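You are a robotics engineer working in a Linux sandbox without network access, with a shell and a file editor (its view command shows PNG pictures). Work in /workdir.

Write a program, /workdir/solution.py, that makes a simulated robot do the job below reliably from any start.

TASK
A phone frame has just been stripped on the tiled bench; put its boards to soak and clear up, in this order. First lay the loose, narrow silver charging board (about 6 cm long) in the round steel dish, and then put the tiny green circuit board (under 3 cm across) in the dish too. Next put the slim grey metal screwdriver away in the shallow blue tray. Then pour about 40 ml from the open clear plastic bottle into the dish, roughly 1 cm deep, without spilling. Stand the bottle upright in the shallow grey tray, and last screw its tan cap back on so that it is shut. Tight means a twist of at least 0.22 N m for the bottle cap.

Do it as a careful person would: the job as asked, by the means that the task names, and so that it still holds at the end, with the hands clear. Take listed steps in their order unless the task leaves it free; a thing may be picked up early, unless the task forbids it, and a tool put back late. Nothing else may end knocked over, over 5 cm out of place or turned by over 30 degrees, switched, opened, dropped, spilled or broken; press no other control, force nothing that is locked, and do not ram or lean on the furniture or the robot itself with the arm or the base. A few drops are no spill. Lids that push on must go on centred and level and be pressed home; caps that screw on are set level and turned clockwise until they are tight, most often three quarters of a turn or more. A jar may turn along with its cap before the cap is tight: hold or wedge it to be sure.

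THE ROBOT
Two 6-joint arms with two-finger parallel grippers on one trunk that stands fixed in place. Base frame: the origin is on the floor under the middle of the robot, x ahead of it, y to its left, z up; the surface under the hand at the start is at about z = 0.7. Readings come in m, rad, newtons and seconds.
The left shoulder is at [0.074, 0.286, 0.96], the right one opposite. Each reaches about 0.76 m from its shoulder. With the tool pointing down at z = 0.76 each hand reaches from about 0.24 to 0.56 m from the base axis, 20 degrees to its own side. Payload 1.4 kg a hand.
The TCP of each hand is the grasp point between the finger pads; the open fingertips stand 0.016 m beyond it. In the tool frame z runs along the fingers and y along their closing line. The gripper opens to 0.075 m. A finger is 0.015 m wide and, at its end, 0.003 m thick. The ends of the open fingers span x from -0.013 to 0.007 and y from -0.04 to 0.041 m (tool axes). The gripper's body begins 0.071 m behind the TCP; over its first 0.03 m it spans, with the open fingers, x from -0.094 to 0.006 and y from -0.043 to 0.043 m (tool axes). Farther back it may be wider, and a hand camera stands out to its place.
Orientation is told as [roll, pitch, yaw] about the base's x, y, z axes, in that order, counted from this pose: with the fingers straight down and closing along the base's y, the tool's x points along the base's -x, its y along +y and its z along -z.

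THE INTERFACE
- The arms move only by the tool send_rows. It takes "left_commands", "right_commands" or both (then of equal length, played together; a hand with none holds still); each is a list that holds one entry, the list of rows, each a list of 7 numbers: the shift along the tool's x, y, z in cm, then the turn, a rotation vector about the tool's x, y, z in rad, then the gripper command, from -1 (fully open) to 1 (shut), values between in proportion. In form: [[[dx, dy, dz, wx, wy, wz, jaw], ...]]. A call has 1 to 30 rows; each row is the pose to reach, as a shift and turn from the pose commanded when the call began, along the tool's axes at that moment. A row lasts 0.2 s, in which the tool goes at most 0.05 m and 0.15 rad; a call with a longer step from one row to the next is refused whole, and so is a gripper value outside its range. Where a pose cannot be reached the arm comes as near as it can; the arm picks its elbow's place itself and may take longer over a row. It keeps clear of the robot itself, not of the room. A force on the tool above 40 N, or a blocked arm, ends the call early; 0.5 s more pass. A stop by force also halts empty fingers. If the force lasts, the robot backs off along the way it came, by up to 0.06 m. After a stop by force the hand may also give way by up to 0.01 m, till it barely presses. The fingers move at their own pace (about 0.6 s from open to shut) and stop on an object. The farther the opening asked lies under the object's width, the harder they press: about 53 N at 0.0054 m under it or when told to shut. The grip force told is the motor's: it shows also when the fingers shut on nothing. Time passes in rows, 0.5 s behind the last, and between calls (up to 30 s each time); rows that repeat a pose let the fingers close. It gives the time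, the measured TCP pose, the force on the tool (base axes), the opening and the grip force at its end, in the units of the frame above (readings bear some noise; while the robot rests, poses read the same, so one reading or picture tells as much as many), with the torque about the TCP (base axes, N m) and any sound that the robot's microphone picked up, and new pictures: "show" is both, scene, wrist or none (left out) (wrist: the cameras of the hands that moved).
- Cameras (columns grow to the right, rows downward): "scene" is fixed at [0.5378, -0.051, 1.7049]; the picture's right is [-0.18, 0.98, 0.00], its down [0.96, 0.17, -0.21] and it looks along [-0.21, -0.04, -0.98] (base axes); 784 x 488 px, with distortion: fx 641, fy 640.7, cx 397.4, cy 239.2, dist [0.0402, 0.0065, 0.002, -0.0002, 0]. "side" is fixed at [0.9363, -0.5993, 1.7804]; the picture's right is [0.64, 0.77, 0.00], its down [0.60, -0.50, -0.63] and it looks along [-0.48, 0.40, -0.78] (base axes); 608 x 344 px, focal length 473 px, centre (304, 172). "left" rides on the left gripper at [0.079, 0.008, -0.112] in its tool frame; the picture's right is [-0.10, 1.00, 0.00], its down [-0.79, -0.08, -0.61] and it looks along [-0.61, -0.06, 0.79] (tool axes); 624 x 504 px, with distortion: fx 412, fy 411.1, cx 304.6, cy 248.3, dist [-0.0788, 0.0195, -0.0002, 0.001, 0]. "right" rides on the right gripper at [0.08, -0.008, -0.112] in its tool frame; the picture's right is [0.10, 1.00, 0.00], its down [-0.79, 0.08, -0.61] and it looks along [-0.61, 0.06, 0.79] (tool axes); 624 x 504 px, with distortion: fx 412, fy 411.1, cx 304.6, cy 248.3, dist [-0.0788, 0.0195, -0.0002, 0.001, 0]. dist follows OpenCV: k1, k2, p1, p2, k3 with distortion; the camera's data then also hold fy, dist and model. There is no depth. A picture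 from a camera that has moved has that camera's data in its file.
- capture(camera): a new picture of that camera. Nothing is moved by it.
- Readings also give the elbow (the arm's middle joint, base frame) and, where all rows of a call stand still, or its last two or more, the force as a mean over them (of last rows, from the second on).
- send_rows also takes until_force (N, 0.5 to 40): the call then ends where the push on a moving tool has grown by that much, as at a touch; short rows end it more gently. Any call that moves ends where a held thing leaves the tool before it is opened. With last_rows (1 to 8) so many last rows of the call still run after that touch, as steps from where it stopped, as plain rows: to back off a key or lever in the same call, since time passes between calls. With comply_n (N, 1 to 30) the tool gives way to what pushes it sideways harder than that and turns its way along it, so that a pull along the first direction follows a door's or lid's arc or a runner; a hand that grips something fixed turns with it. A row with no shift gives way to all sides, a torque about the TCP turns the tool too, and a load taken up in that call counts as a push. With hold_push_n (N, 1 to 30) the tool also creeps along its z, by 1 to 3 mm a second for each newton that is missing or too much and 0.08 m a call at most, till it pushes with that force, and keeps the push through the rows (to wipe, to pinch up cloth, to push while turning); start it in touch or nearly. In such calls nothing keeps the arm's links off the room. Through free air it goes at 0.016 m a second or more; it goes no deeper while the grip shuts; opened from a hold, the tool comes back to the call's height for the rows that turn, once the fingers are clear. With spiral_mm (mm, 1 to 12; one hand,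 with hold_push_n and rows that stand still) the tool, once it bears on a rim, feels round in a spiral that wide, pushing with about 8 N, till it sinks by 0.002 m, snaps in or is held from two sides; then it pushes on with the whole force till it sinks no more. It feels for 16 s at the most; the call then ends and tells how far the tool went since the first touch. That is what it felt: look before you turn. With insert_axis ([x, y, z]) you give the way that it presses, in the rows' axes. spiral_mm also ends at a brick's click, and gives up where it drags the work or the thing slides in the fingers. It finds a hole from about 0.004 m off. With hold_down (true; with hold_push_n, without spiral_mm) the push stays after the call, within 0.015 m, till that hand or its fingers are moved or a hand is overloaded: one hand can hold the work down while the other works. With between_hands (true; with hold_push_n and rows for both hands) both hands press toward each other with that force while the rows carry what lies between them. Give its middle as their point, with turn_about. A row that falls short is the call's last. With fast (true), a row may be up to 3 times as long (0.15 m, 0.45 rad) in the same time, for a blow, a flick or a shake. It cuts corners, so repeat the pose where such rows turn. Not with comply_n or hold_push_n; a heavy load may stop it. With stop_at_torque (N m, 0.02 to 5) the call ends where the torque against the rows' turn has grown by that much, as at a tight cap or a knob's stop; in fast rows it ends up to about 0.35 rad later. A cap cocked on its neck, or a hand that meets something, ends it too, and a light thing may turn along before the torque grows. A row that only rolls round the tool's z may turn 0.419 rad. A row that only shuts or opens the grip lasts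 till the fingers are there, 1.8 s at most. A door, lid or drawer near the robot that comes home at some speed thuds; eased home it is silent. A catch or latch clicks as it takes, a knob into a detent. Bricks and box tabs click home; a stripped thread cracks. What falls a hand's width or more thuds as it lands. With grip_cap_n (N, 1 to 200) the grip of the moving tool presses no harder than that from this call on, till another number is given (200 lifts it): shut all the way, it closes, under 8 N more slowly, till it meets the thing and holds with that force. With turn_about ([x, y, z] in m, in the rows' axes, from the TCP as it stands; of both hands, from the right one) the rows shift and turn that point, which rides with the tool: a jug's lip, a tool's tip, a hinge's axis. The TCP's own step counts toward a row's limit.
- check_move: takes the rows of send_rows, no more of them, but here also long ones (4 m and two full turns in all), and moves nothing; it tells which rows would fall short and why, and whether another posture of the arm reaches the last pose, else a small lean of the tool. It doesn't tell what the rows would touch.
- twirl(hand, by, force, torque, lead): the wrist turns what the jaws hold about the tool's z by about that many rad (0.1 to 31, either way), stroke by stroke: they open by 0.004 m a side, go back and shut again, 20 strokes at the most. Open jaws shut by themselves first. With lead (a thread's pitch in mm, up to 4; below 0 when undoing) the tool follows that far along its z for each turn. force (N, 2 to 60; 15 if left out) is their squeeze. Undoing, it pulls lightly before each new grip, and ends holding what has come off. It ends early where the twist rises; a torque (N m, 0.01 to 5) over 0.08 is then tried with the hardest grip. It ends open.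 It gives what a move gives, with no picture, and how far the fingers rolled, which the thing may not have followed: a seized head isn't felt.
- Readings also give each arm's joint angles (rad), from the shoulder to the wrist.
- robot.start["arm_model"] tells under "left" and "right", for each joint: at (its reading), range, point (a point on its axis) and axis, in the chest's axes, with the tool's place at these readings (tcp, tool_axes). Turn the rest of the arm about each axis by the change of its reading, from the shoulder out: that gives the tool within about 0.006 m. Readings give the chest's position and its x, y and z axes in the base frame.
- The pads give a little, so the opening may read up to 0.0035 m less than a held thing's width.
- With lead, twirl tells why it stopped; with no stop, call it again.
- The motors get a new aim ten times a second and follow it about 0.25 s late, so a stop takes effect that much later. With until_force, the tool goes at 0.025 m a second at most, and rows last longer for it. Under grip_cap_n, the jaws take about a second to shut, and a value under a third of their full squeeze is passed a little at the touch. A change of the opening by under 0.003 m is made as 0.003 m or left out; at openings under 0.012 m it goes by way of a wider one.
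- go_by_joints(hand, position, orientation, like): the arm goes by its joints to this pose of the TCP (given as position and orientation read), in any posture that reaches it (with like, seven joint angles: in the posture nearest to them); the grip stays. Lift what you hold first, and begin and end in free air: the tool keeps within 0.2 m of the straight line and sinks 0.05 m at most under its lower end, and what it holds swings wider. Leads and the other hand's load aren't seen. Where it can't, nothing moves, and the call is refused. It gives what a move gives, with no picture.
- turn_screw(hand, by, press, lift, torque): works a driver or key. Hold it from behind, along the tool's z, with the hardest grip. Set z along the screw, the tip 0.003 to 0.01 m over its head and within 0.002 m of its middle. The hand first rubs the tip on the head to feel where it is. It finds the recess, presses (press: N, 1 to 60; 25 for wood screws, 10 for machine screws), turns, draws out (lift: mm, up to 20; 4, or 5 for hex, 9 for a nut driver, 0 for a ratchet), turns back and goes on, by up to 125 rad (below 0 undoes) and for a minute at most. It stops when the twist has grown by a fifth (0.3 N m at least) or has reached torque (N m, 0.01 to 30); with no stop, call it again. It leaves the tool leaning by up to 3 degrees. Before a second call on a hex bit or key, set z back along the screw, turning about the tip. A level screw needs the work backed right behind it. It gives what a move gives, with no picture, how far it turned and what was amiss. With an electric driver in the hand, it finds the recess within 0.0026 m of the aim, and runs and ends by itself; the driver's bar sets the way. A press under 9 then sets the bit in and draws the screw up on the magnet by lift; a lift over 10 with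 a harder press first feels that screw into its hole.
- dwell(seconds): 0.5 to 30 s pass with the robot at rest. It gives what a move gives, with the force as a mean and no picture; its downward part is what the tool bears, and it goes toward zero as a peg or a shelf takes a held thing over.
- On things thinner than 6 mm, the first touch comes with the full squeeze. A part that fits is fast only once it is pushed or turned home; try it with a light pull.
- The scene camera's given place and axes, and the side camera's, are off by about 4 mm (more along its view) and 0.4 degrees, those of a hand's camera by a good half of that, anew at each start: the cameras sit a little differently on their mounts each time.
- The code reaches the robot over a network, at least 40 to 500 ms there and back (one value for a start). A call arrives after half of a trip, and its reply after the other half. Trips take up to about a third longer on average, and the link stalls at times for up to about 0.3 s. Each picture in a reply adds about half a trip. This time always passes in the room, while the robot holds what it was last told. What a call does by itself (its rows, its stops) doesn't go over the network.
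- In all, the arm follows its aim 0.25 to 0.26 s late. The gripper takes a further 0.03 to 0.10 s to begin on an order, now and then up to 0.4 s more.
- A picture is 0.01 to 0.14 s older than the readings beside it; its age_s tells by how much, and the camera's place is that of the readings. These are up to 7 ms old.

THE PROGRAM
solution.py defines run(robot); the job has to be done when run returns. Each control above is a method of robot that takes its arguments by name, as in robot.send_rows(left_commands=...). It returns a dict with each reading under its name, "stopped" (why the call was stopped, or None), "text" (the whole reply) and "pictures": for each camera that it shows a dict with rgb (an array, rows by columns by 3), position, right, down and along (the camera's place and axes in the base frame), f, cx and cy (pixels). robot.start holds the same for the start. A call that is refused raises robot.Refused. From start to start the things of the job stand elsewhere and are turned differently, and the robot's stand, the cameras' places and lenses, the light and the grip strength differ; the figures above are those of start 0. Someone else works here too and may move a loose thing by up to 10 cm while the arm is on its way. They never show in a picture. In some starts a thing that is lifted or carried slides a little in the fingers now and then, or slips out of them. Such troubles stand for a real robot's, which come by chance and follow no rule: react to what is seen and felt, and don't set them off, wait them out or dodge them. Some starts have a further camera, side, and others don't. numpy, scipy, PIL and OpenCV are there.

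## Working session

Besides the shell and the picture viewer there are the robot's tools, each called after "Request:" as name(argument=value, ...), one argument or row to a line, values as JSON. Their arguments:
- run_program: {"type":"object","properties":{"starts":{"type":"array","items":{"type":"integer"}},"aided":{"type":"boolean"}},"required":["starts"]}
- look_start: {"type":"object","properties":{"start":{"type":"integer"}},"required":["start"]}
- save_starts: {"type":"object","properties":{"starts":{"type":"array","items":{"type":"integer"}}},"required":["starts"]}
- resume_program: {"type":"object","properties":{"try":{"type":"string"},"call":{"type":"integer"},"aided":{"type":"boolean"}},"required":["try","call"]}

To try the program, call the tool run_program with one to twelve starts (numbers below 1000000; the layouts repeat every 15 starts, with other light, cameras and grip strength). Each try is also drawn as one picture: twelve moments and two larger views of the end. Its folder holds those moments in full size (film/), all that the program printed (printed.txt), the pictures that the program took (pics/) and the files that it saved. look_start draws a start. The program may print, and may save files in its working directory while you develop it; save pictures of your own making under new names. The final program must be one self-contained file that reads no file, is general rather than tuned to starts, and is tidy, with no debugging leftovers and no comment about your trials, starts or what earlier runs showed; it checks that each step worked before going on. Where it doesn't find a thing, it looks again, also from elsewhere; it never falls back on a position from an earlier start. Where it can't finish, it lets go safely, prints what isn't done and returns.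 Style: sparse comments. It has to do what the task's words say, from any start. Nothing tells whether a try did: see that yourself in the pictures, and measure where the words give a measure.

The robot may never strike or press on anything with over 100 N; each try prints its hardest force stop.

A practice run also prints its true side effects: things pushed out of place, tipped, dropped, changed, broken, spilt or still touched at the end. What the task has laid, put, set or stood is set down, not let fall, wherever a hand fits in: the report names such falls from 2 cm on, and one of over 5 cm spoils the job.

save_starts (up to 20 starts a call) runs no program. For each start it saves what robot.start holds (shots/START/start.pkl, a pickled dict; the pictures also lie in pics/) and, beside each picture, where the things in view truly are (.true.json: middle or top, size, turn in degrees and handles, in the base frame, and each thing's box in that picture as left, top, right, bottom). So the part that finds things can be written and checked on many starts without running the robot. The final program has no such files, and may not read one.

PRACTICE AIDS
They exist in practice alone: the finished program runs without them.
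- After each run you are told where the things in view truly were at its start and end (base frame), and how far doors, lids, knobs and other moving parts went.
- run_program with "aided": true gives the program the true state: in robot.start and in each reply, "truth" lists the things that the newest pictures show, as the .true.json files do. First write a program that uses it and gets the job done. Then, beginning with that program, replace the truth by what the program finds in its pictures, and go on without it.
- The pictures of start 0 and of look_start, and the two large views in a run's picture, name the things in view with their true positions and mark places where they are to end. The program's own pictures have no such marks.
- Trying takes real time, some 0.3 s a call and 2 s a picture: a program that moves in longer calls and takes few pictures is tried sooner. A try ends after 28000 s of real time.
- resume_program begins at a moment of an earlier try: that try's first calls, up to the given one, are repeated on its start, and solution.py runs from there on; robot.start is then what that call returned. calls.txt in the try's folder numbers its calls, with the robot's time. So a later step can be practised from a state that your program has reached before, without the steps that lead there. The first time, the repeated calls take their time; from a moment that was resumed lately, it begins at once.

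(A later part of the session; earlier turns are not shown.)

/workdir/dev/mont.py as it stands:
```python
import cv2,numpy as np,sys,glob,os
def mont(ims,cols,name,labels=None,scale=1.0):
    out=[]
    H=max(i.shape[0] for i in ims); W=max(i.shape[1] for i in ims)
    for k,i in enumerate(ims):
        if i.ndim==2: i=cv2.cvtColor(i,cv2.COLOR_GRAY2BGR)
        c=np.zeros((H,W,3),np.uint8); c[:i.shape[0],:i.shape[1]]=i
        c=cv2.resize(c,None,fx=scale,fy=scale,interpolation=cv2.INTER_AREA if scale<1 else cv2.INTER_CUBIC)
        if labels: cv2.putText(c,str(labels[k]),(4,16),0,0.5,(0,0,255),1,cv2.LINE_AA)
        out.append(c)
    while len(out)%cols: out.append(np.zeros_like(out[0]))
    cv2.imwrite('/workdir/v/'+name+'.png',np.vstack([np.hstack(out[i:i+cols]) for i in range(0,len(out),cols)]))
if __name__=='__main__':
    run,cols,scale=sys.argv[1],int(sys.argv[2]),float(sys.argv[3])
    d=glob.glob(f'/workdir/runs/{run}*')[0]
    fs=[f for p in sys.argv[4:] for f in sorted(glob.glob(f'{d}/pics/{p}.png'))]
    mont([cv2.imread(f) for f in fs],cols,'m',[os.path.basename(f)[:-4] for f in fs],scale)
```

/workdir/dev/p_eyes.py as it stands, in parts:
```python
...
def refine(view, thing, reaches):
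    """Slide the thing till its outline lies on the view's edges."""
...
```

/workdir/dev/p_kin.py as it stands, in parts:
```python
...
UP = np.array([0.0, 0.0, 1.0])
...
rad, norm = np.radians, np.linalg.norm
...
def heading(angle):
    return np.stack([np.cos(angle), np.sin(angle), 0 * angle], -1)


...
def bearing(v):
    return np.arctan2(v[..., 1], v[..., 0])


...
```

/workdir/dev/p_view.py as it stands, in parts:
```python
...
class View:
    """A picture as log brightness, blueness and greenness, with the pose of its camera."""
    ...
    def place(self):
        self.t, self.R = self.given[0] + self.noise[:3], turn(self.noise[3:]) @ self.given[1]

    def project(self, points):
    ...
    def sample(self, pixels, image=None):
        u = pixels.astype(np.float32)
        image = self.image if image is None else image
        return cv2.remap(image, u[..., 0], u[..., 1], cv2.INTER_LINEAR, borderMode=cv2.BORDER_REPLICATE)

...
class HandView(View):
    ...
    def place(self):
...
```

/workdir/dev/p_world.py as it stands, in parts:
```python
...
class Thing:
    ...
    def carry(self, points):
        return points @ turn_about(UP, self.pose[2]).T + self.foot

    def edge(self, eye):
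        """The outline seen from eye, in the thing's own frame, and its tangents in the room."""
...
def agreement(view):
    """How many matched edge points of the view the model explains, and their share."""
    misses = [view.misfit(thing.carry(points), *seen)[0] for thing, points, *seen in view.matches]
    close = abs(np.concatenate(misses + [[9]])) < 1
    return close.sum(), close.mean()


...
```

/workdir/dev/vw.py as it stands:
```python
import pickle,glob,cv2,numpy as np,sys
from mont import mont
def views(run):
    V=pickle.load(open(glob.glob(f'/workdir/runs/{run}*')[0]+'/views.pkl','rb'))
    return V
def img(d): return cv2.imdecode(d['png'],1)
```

View /workdir/v/m.png

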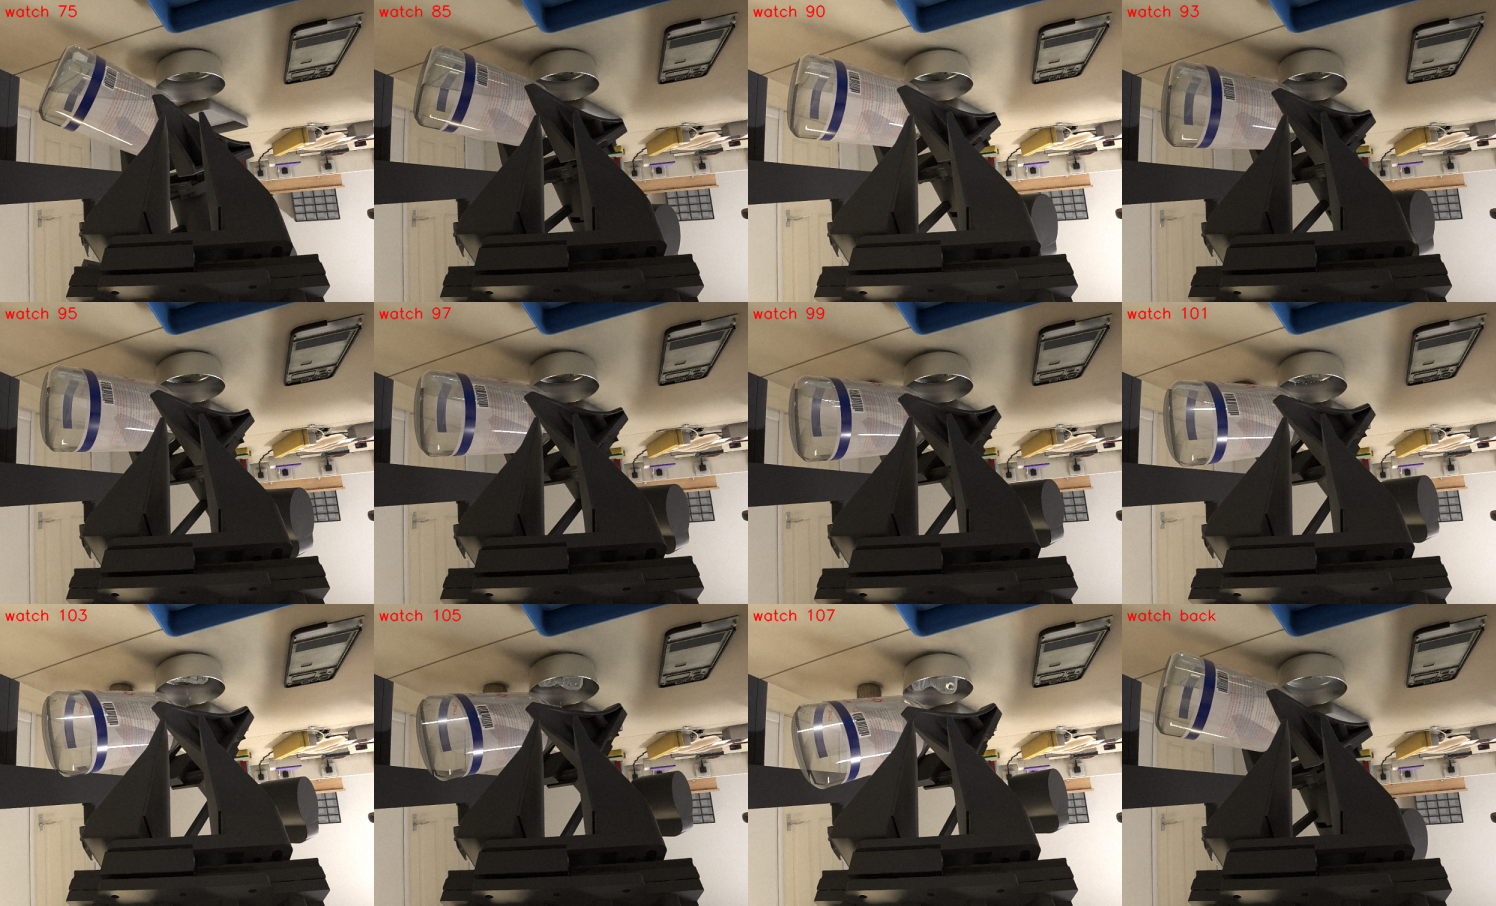

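View /workdir/v/m2.png

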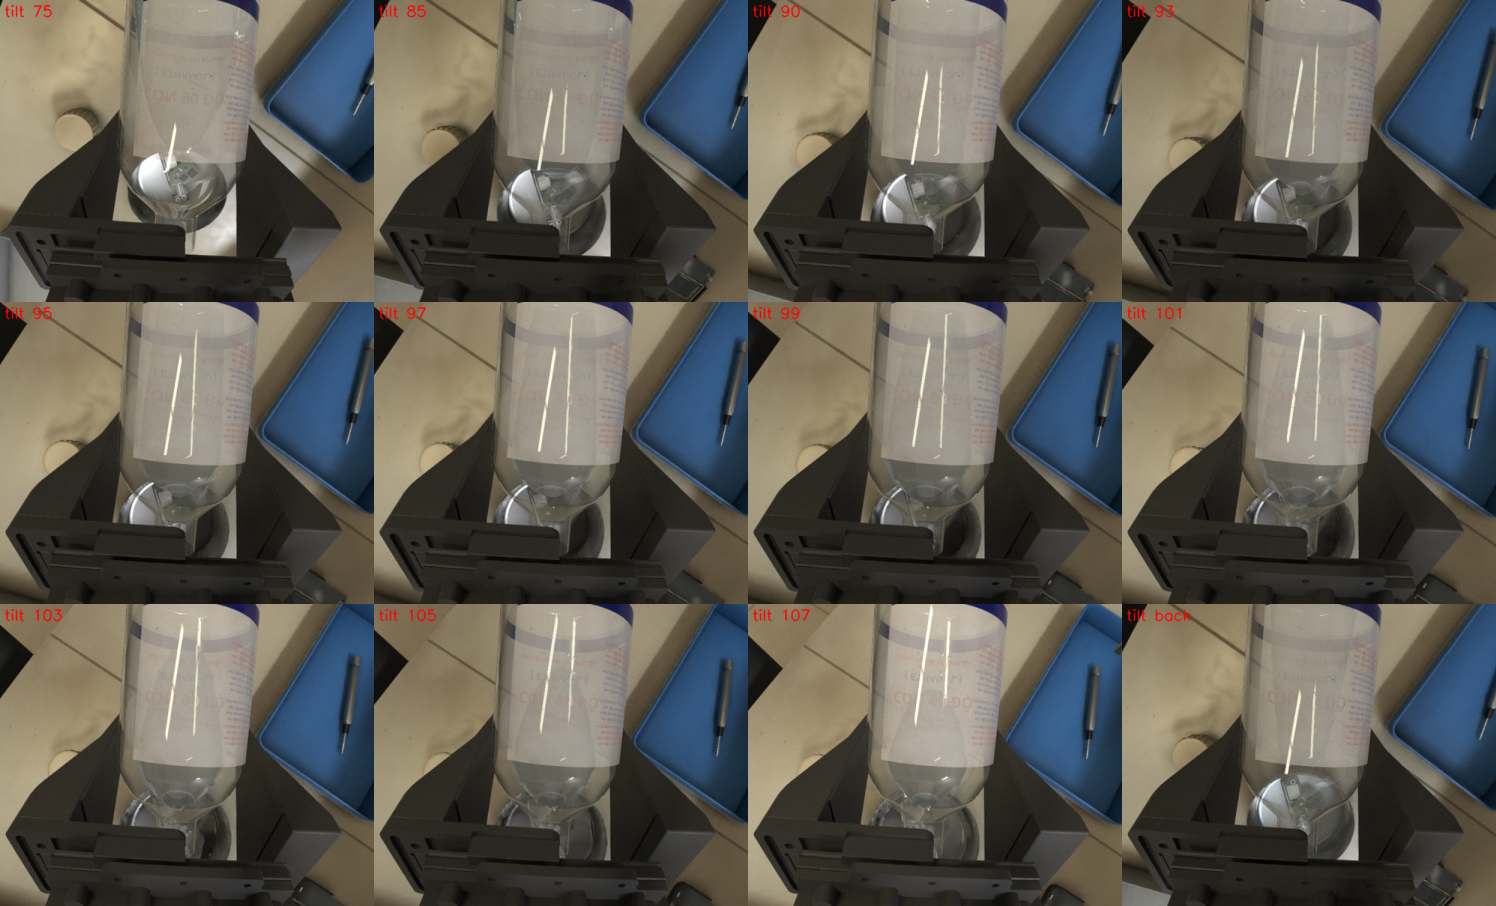

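```bash
cd /workdir/dev; python -c "
from vw import *
V=views('031'); W=[d for d in V if d['label'] and d['label'].startswith('watch')]
mont([img(d)[70:190,245:385][::-1,::-1].copy() for d in W],4,'m',[d['label'] for d in W],2.8)
W=[d for d in V if d['label'] and (d['label'].startswith(('after','neck','stood','held')))]
mont([img(d) for d in W],4,'m2',[d['label'] for d in W],0.62)
"
```

```text
(no output)
```

View /workdir/v/m.png

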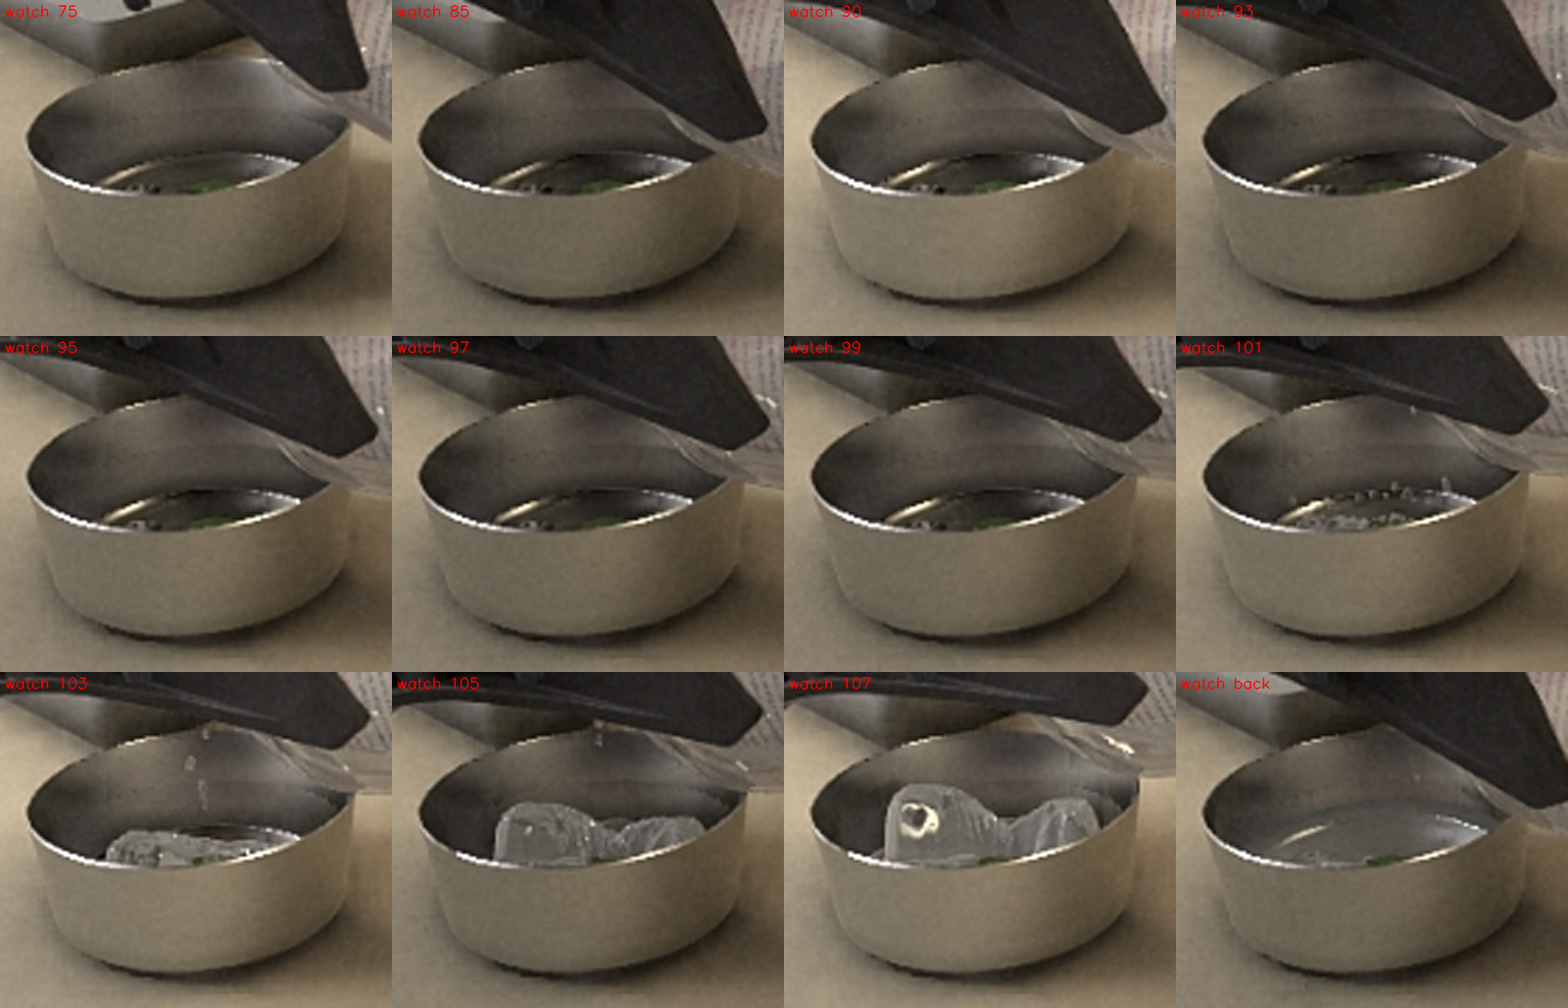

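View /workdir/v/m2.png

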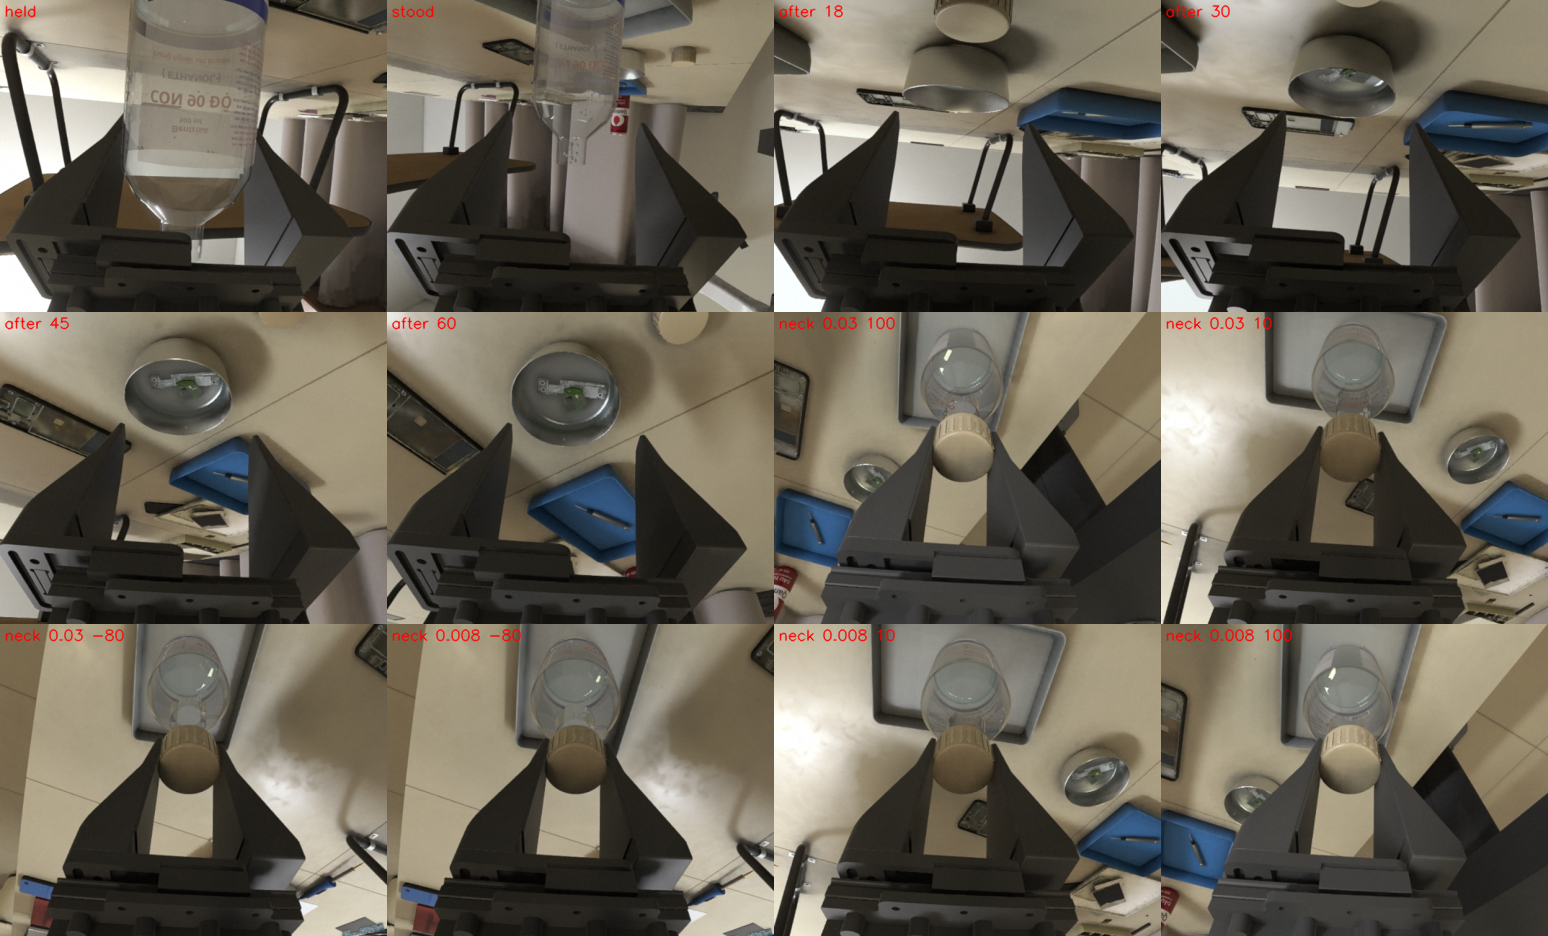

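```bash
cd /workdir/dev; cat > lv.py <<'E'
from lib import *
from vw import views,img
def mk(d):
    v=View(dict(d['pic'],rgb=img(d)[...,::-1])); v.given=(d['t'],d['R']); v.place(); v.free=cv2.imdecode(d['free'],0); v.rgb=img(d); v.tcp,v.axes,v.width=d['tcp'],d['axes'],d['width']; v.d=d; return v
def thing(d,n):
    p,f=d['things'][n]; return Thing(n,p,f)
E
cat > t20.py <<'E'
from lv import *
V={d['label']:d for d in views('031') if d['label']}
ims=[];L=[]
for k in ['put dish','watch 85','watch back','after 18','after 30','after 45','after 60']:
    v=mk(V[k]); th=refine(v,thing(V[k],'dish'),(8,5,3,2)); print(k,agreement(v),th.pose)
    u=v.project(th.foot+UP*.016); s=v.focus[0]/norm(th.foot-v.t)*.055
    g=np.linspace(-s,s,500); x,y=np.meshgrid(u[0]-g,u[1]-g); I=cv2.remap(v.rgb,np.float32(x),np.float32(y),cv2.INTER_CUBIC)
    I=np.uint8(np.clip(I*(170/np.percentile(I,90)),0,255))
    for r,z,c in ((.0433,.0318,(0,0,255)),(.0375,.004,(0,255,0)),(.039,.014,(255,255,0))):
        P=v.project(th.foot+heading(np.linspace(0,6.28,40))*r+UP*z)
        for p in (u-P+s)/(2*s)*499: cv2.circle(I,tuple(np.int32(p.round())),1,c,-1)
    ims.append(I);L.append(k)
mont(ims,4,'m',L,.8)
E
python t20.py
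```

```text
put dish (np.int64(37), np.float64(0.74)) [ 0.4351 -0.0085  0.068 ]
watch 85 (np.int64(56), np.float64(0.875)) [ 0.4343 -0.0038  0.0169]
watch back (np.int64(48), np.float64(0.8)) [ 0.4344 -0.0033  0.0455]
after 18 (np.int64(42), np.float64(0.6885245901639344)) [ 0.4444 -0.0057 -0.2209]
after 30 (np.int64(45), np.float64(0.7142857142857143)) [ 0.4397 -0.0051  0.042 ]
after 45 (np.int64(65), np.float64(0.9558823529411765)) [ 0.4364 -0.0046  0.0433]
after 60 (np.int64(63), np.float64(0.9)) [ 0.4364 -0.0041  0.0198]
```

View /workdir/v/m.png

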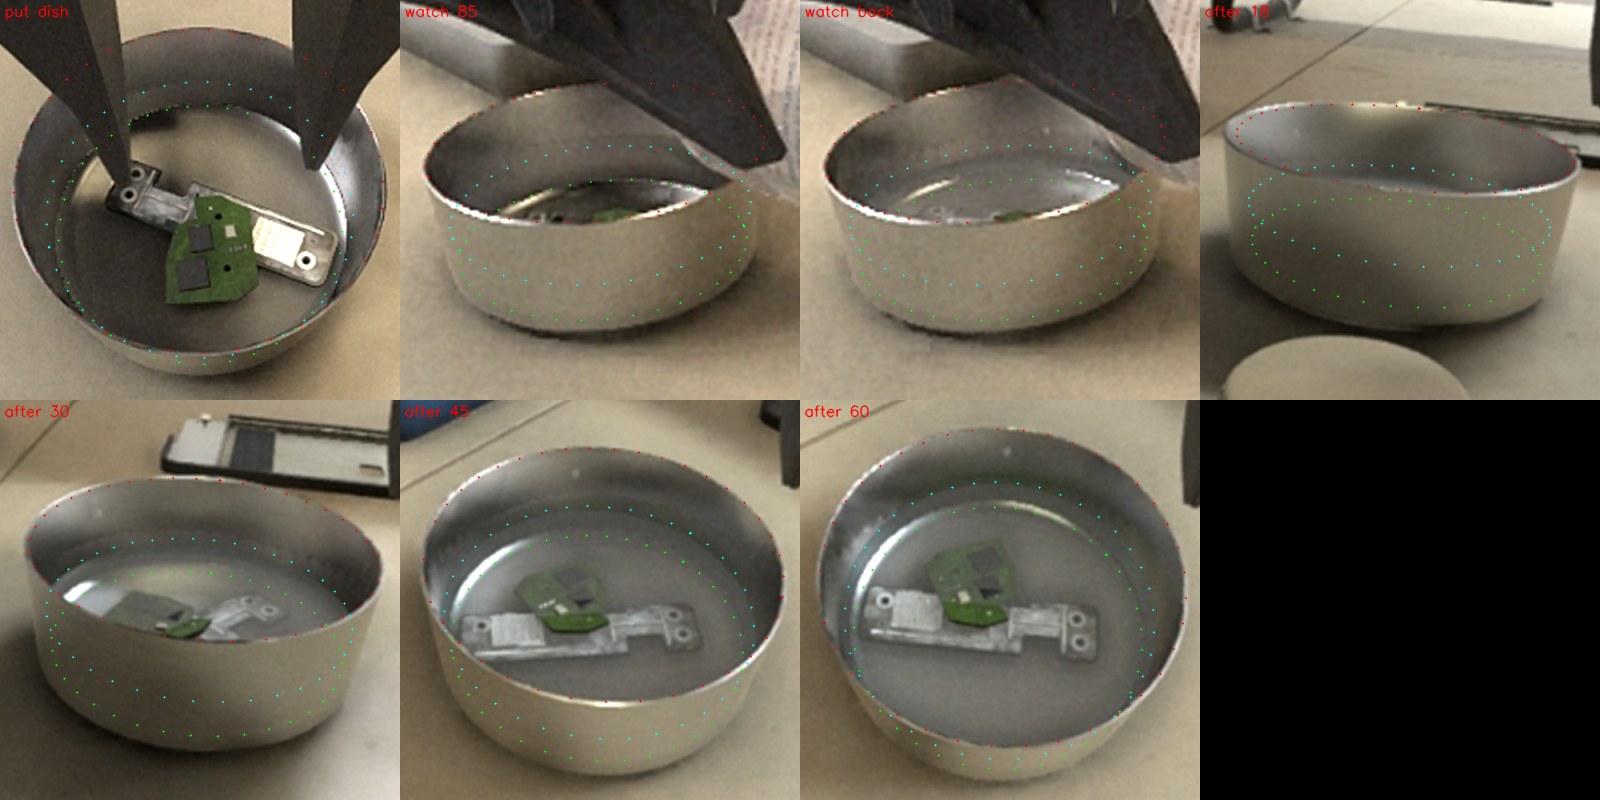

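```bash
cd /workdir/dev; cat > t21.py <<'E'
from lv import *
V={d['label']:d for d in views('031') if d['label']}
ref=mk(V['watch 85']); th=refine(ref,thing(V['watch 85'],'dish'),(8,5,3,2))
a,z=np.meshgrid(bearing(th.foot-ref.t)+np.linspace(-1.2,1.2,240),np.arange(.032,-.006,-.00025))
r=np.interp(z,[-.006,.004,.0318],[.02,.0375,.0425])
P=th.foot+heading(a)*r[...,None]+UP*z[...,None]
ims=[];L=[]
for k in ['watch 90','watch 99','watch 101','watch back']:
    v=mk(V[k]); A=ref.sample(ref.project(P),ref.rgb); B=v.sample(v.project(P),v.rgb)
    D=v.sample(v.project(P))-ref.sample(ref.project(P))
    ims+=[np.uint8(np.clip(B*1.6,0,255)),np.uint8(np.clip(128+D[...,0]*400,0,255)),np.uint8(np.clip(128+D[...,1]*600,0,255))]; L+=[k,'dL','dblue']
print(np.c_[z[:,0]*1e3,np.median(D[:,60:180],1)][40:130:3].round(3))
mont(ims,3,'m',L,1.8)
x=A[:,60:180].reshape(-1,3)[:,1].astype(float); 
for zz in (.002,.006,.009,.016): m=abs(z-zz)<.001; m[:,:50]=0; m[:,190:]=0; print(zz,[np.polyfit(A[m][:,c].astype(float),B[m][:,c].astype(float),1).round(2) for c in range(3)],A[m].mean(0),B[m].mean(0))
E
python t21.py
```

```text
[[22.     0.027 -0.004  0.008]
 [21.25   0.02  -0.005  0.01 ]
 [20.5    0.022 -0.002  0.01 ]
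 [19.75   0.026 -0.004  0.006]
 [19.     0.028 -0.005  0.002]
 [18.25   0.033 -0.006  0.001]
 [17.5    0.051  0.001 -0.002]
 [16.75   0.077  0.008 -0.002]
 [16.     0.087  0.002 -0.003]
 [15.25   0.097  0.    -0.002]
 [14.5    0.102 -0.001 -0.001]
 [13.75   0.097 -0.001 -0.   ]
 [13.     0.085  0.01  -0.   ]
 [12.25   0.052  0.026 -0.002]
 [11.5    0.019  0.051  0.001]
 [10.75   0.007  0.077  0.005]
 [10.     0.033  0.085  0.007]
 [ 9.25   0.091  0.085  0.004]
 [ 8.5    0.181  0.074 -0.001]
 [ 7.75   0.273  0.073 -0.004]
 [ 7.     0.387  0.06  -0.008]
 [ 6.25   0.491  0.048 -0.01 ]
 [ 5.5    0.568  0.051 -0.008]
 [ 4.75   0.544  0.061 -0.006]
 [ 4.     0.488  0.054 -0.004]
 [ 3.25   0.543  0.068 -0.021]
 [ 2.5    0.574  0.066 -0.028]
 [ 1.75   0.607  0.057 -0.024]
 [ 1.     0.602  0.05  -0.019]
 [ 0.25   0.625  0.061 -0.022]]
0.002 [array([ 0.31, 67.86]), array([ 0.24, 75.25]), array([ 0.21, 81.28])] [44.4348 51.233  55.2089] [81.683  87.733  92.7438]
0.006 [array([ 0.67, 60.91]), array([ 0.85, 56.41]), array([ 0.99, 50.85])] [41.7054 47.8491 51.9911] [ 88.9946  97.3009 102.0723]
0.009 [array([-0.22, 78.88]), array([-0.17, 83.24]), array([-0.21, 89.61])] [55.2777 62.7563 68.5982] [66.8688 72.6259 75.5446]
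0.016 [array([ 0.44, 41.69]), array([ 0.57, 37.89]), array([ 0.53, 44.52])] [61.2991 69.4598 75.9179] [68.8509 77.692  84.8536]
```

View /workdir/v/m.png

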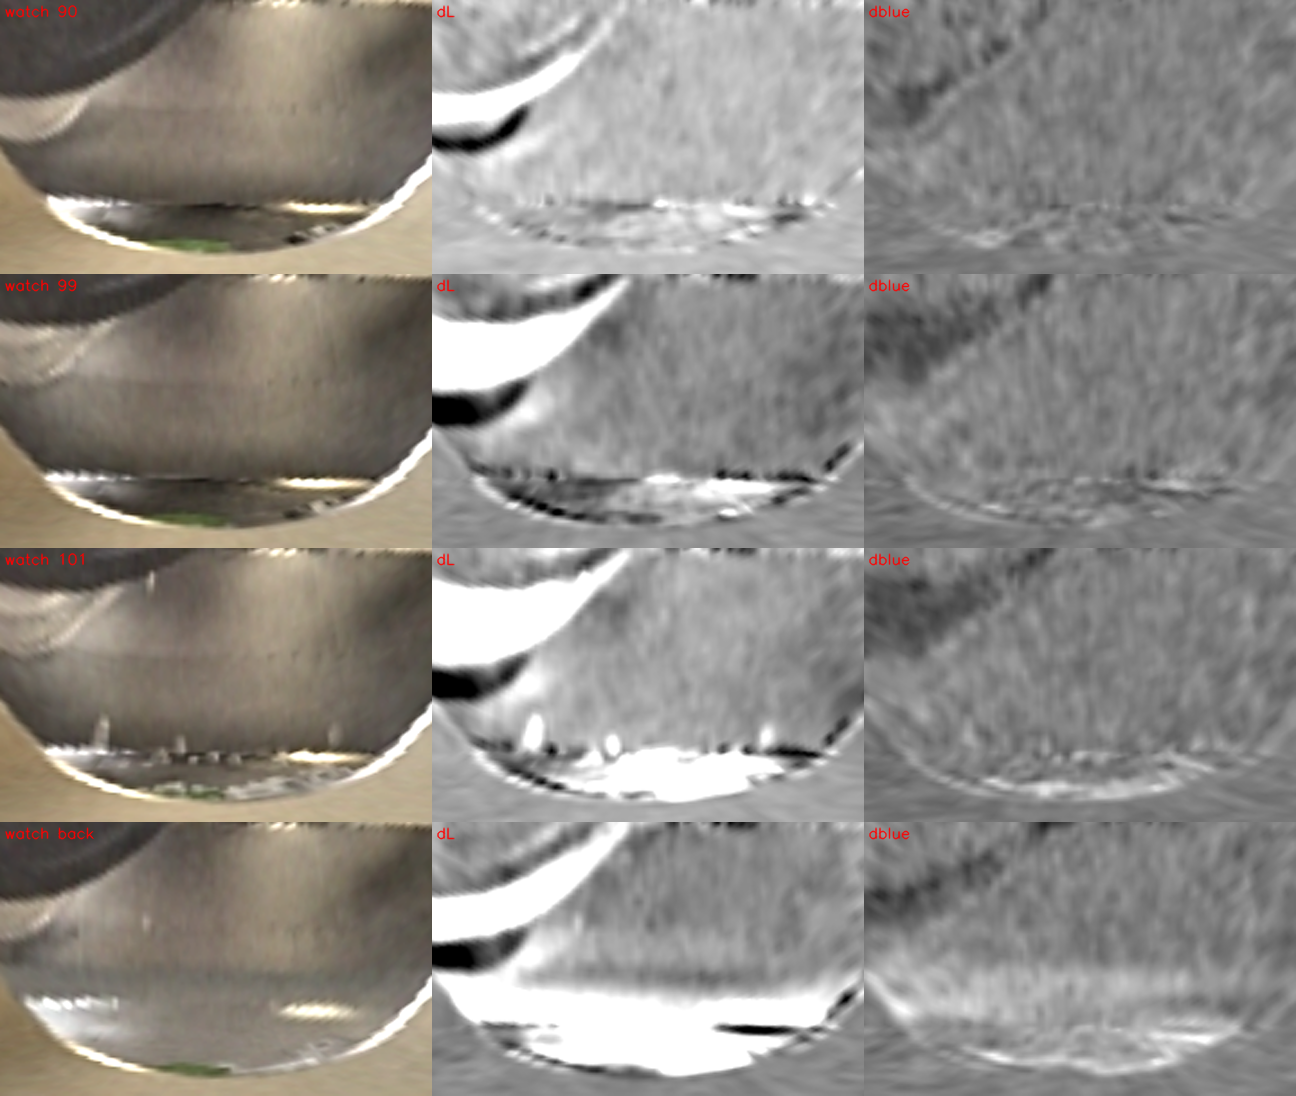

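```bash
cd /workdir/dev; cat > t22.py <<'E'
from lv import *
V=[d for d in views('031') if 100<d['n']<124 and d['tag']=='right']
ims=[]
for d in V:
    v=mk(d); I=v.rgb.copy(); th=Thing('bottle',[.586-.006,-.181-.002,0]); pts,_=th.edge(v.t)
    I=cv2.resize(I[:300,170:470],None,fx=1.7,fy=1.7,interpolation=cv2.INTER_CUBIC)
    for p in (v.project(th.carry(pts))[::3]-[170,0]+.5)*1.7: cv2.circle(I,tuple(np.int32(p)),1,(0,0,255),-1)
    ims.append(I)
mont(ims,3,'m',[d['n'] for d in V],1)
E
python t22.py
```

```text
(no output)
```

View /workdir/v/m.png

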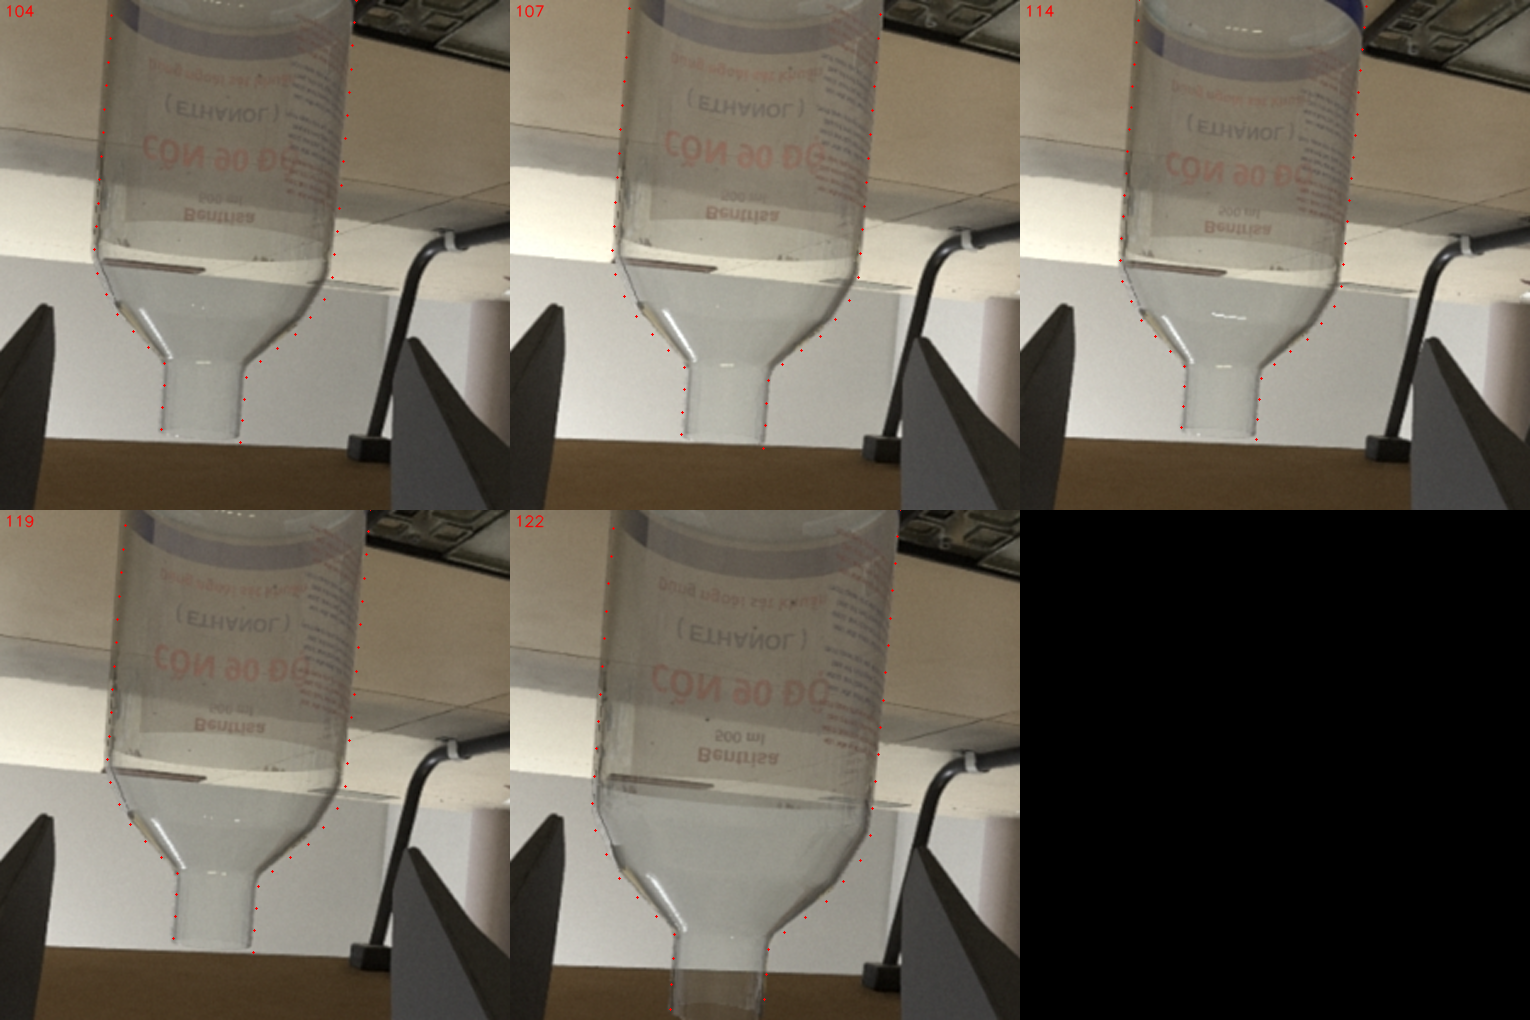

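```bash
cd /workdir/dev; cat > t23.py <<'E'
from lv import *
V=[d for d in views('031') if d['label'] and d['label'].startswith('neck')]
ims=[]
for d in V:
    v=mk(d); I=v.rgb.copy(); th=thing(d,'bottle'); pts,_=th.edge(v.t)
    I=cv2.resize(I[10:290,200:400],None,fx=2.6,fy=2.6,interpolation=cv2.INTER_CUBIC)
    I=np.uint8(np.clip((I-50.)*1.7,0,255))
    for p in (v.project(th.carry(pts))[::4]-[200,10]+.5)*2.6: cv2.circle(I,tuple(np.int32(p)),1,(0,0,255),-1)
    ims.append(I)
mont(ims,3,'m',[d['label'] for d in V],.95)
E
python t23.py
```

```text
(no output)
```

View /workdir/v/m.png

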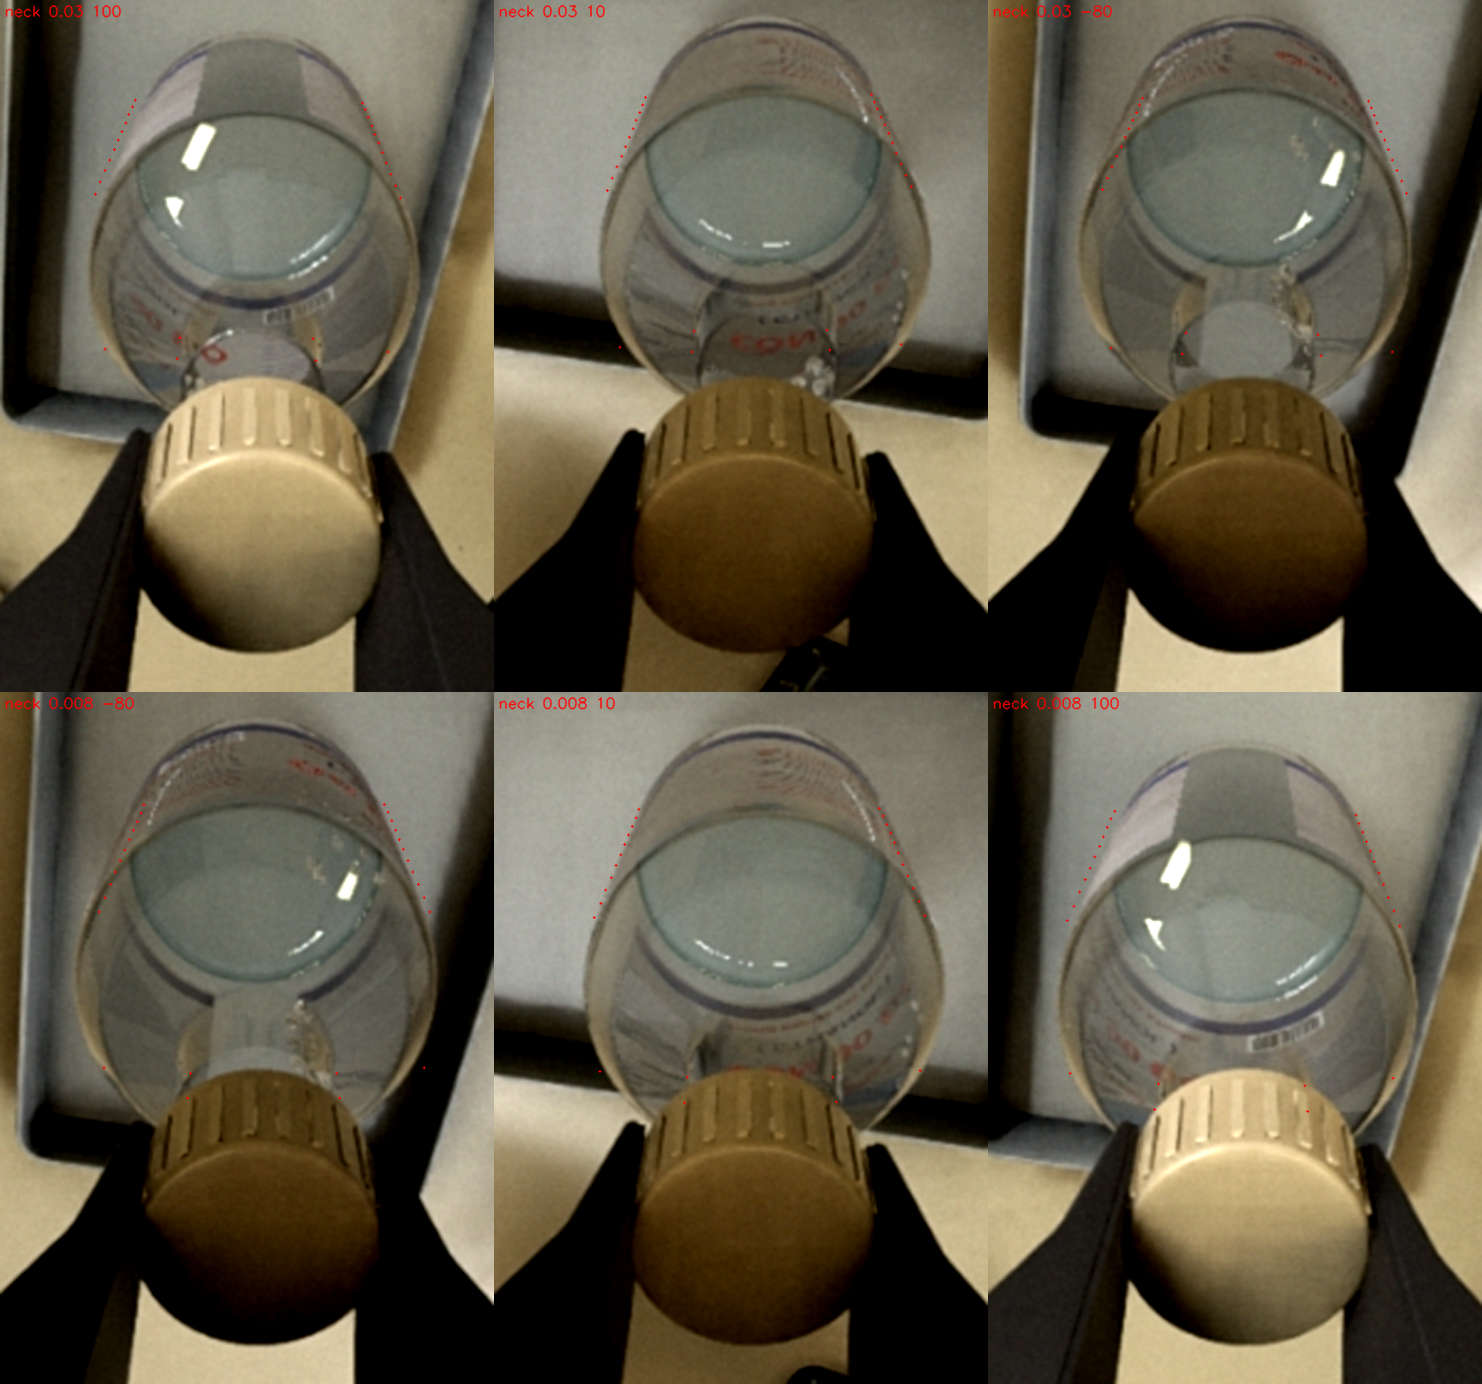

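```bash
cd /workdir/dev; grep -o '"name": "alcohol bottle"[^}]*' ../shots/2/pics/*scene*.true.json | head -2; grep -o '"name": "bottle cap"[^}]*' ../shots/2/pics/*scene*.true.json | head -2; cat > t24.py <<'E'
from lv import *
V=[d for d in views('031') if 100<d['n']<124 and d['tag']=='right']+[d for d in views('031') if d['label'] in('held','stood')]
ims=[]
for d in V:
    v=mk(d); f=np.array([.586-.004,-.181-.002,.7])
    if d['label']=='stood': f=thing(d,'bottle').foot
    if d['label']=='held': continue
    s=heading(bearing(f-v.t)); side=np.cross(UP,s); D=norm((f-v.t)[:2])
    r,z=np.meshgrid(np.arange(-.042,.042,.0002),np.arange(.165,.03,-.0002))
    P=f+side*(r*np.sqrt(1-(r/D)**2))[...,None]-s*(r*r/D)[...,None]+UP*z[...,None]
    I=v.sample(v.project(P),v.rgb); I=np.uint8(np.clip((I-40.)*1.5,0,255))
    for zz in range(40,165,10): cv2.putText(I,str(zz),(200,int((165-zz)*5)+3),0,.3,(0,0,255)); I[int((165-zz)*5),::6]=(0,0,255)
    for rr in (-35.5,-12.3,12.3,35.5): I[::6,int(round((rr+42)*5))]=(255,0,0)
    ims.append(I); print(d['n'],D,v.t[2])
mont(ims,3,'m',None,1.15)
E
python t24.py
```

```text
"name": "alcohol bottle", "centre": [0.586, -0.181, 0.778], "size": [0.071, 0.071, 0.156], "yaw": 163.0, "tilt": 0, "foot_top_z": [0.7, 0.856], "box": [526, 249, 574, 297]
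"name": "bottle cap", "centre": [0.34, -0.01, 0.711], "size": [0.033, 0.033, 0.022], "yaw": -90.0, "tilt": 0, "foot_top_z": [0.7, 0.722], "box": [392, 293, 409, 311]
104 0.21504229426663168 0.8280882987231644
107 0.20873583680887883 0.8272062595119034
114 0.23029938516002177 0.82694937748987
119 0.21520635270572505 0.8278743551255822
122 0.1846660999046105 0.8129789589369996
195 0.21613220138084924 0.8293844596523734
```

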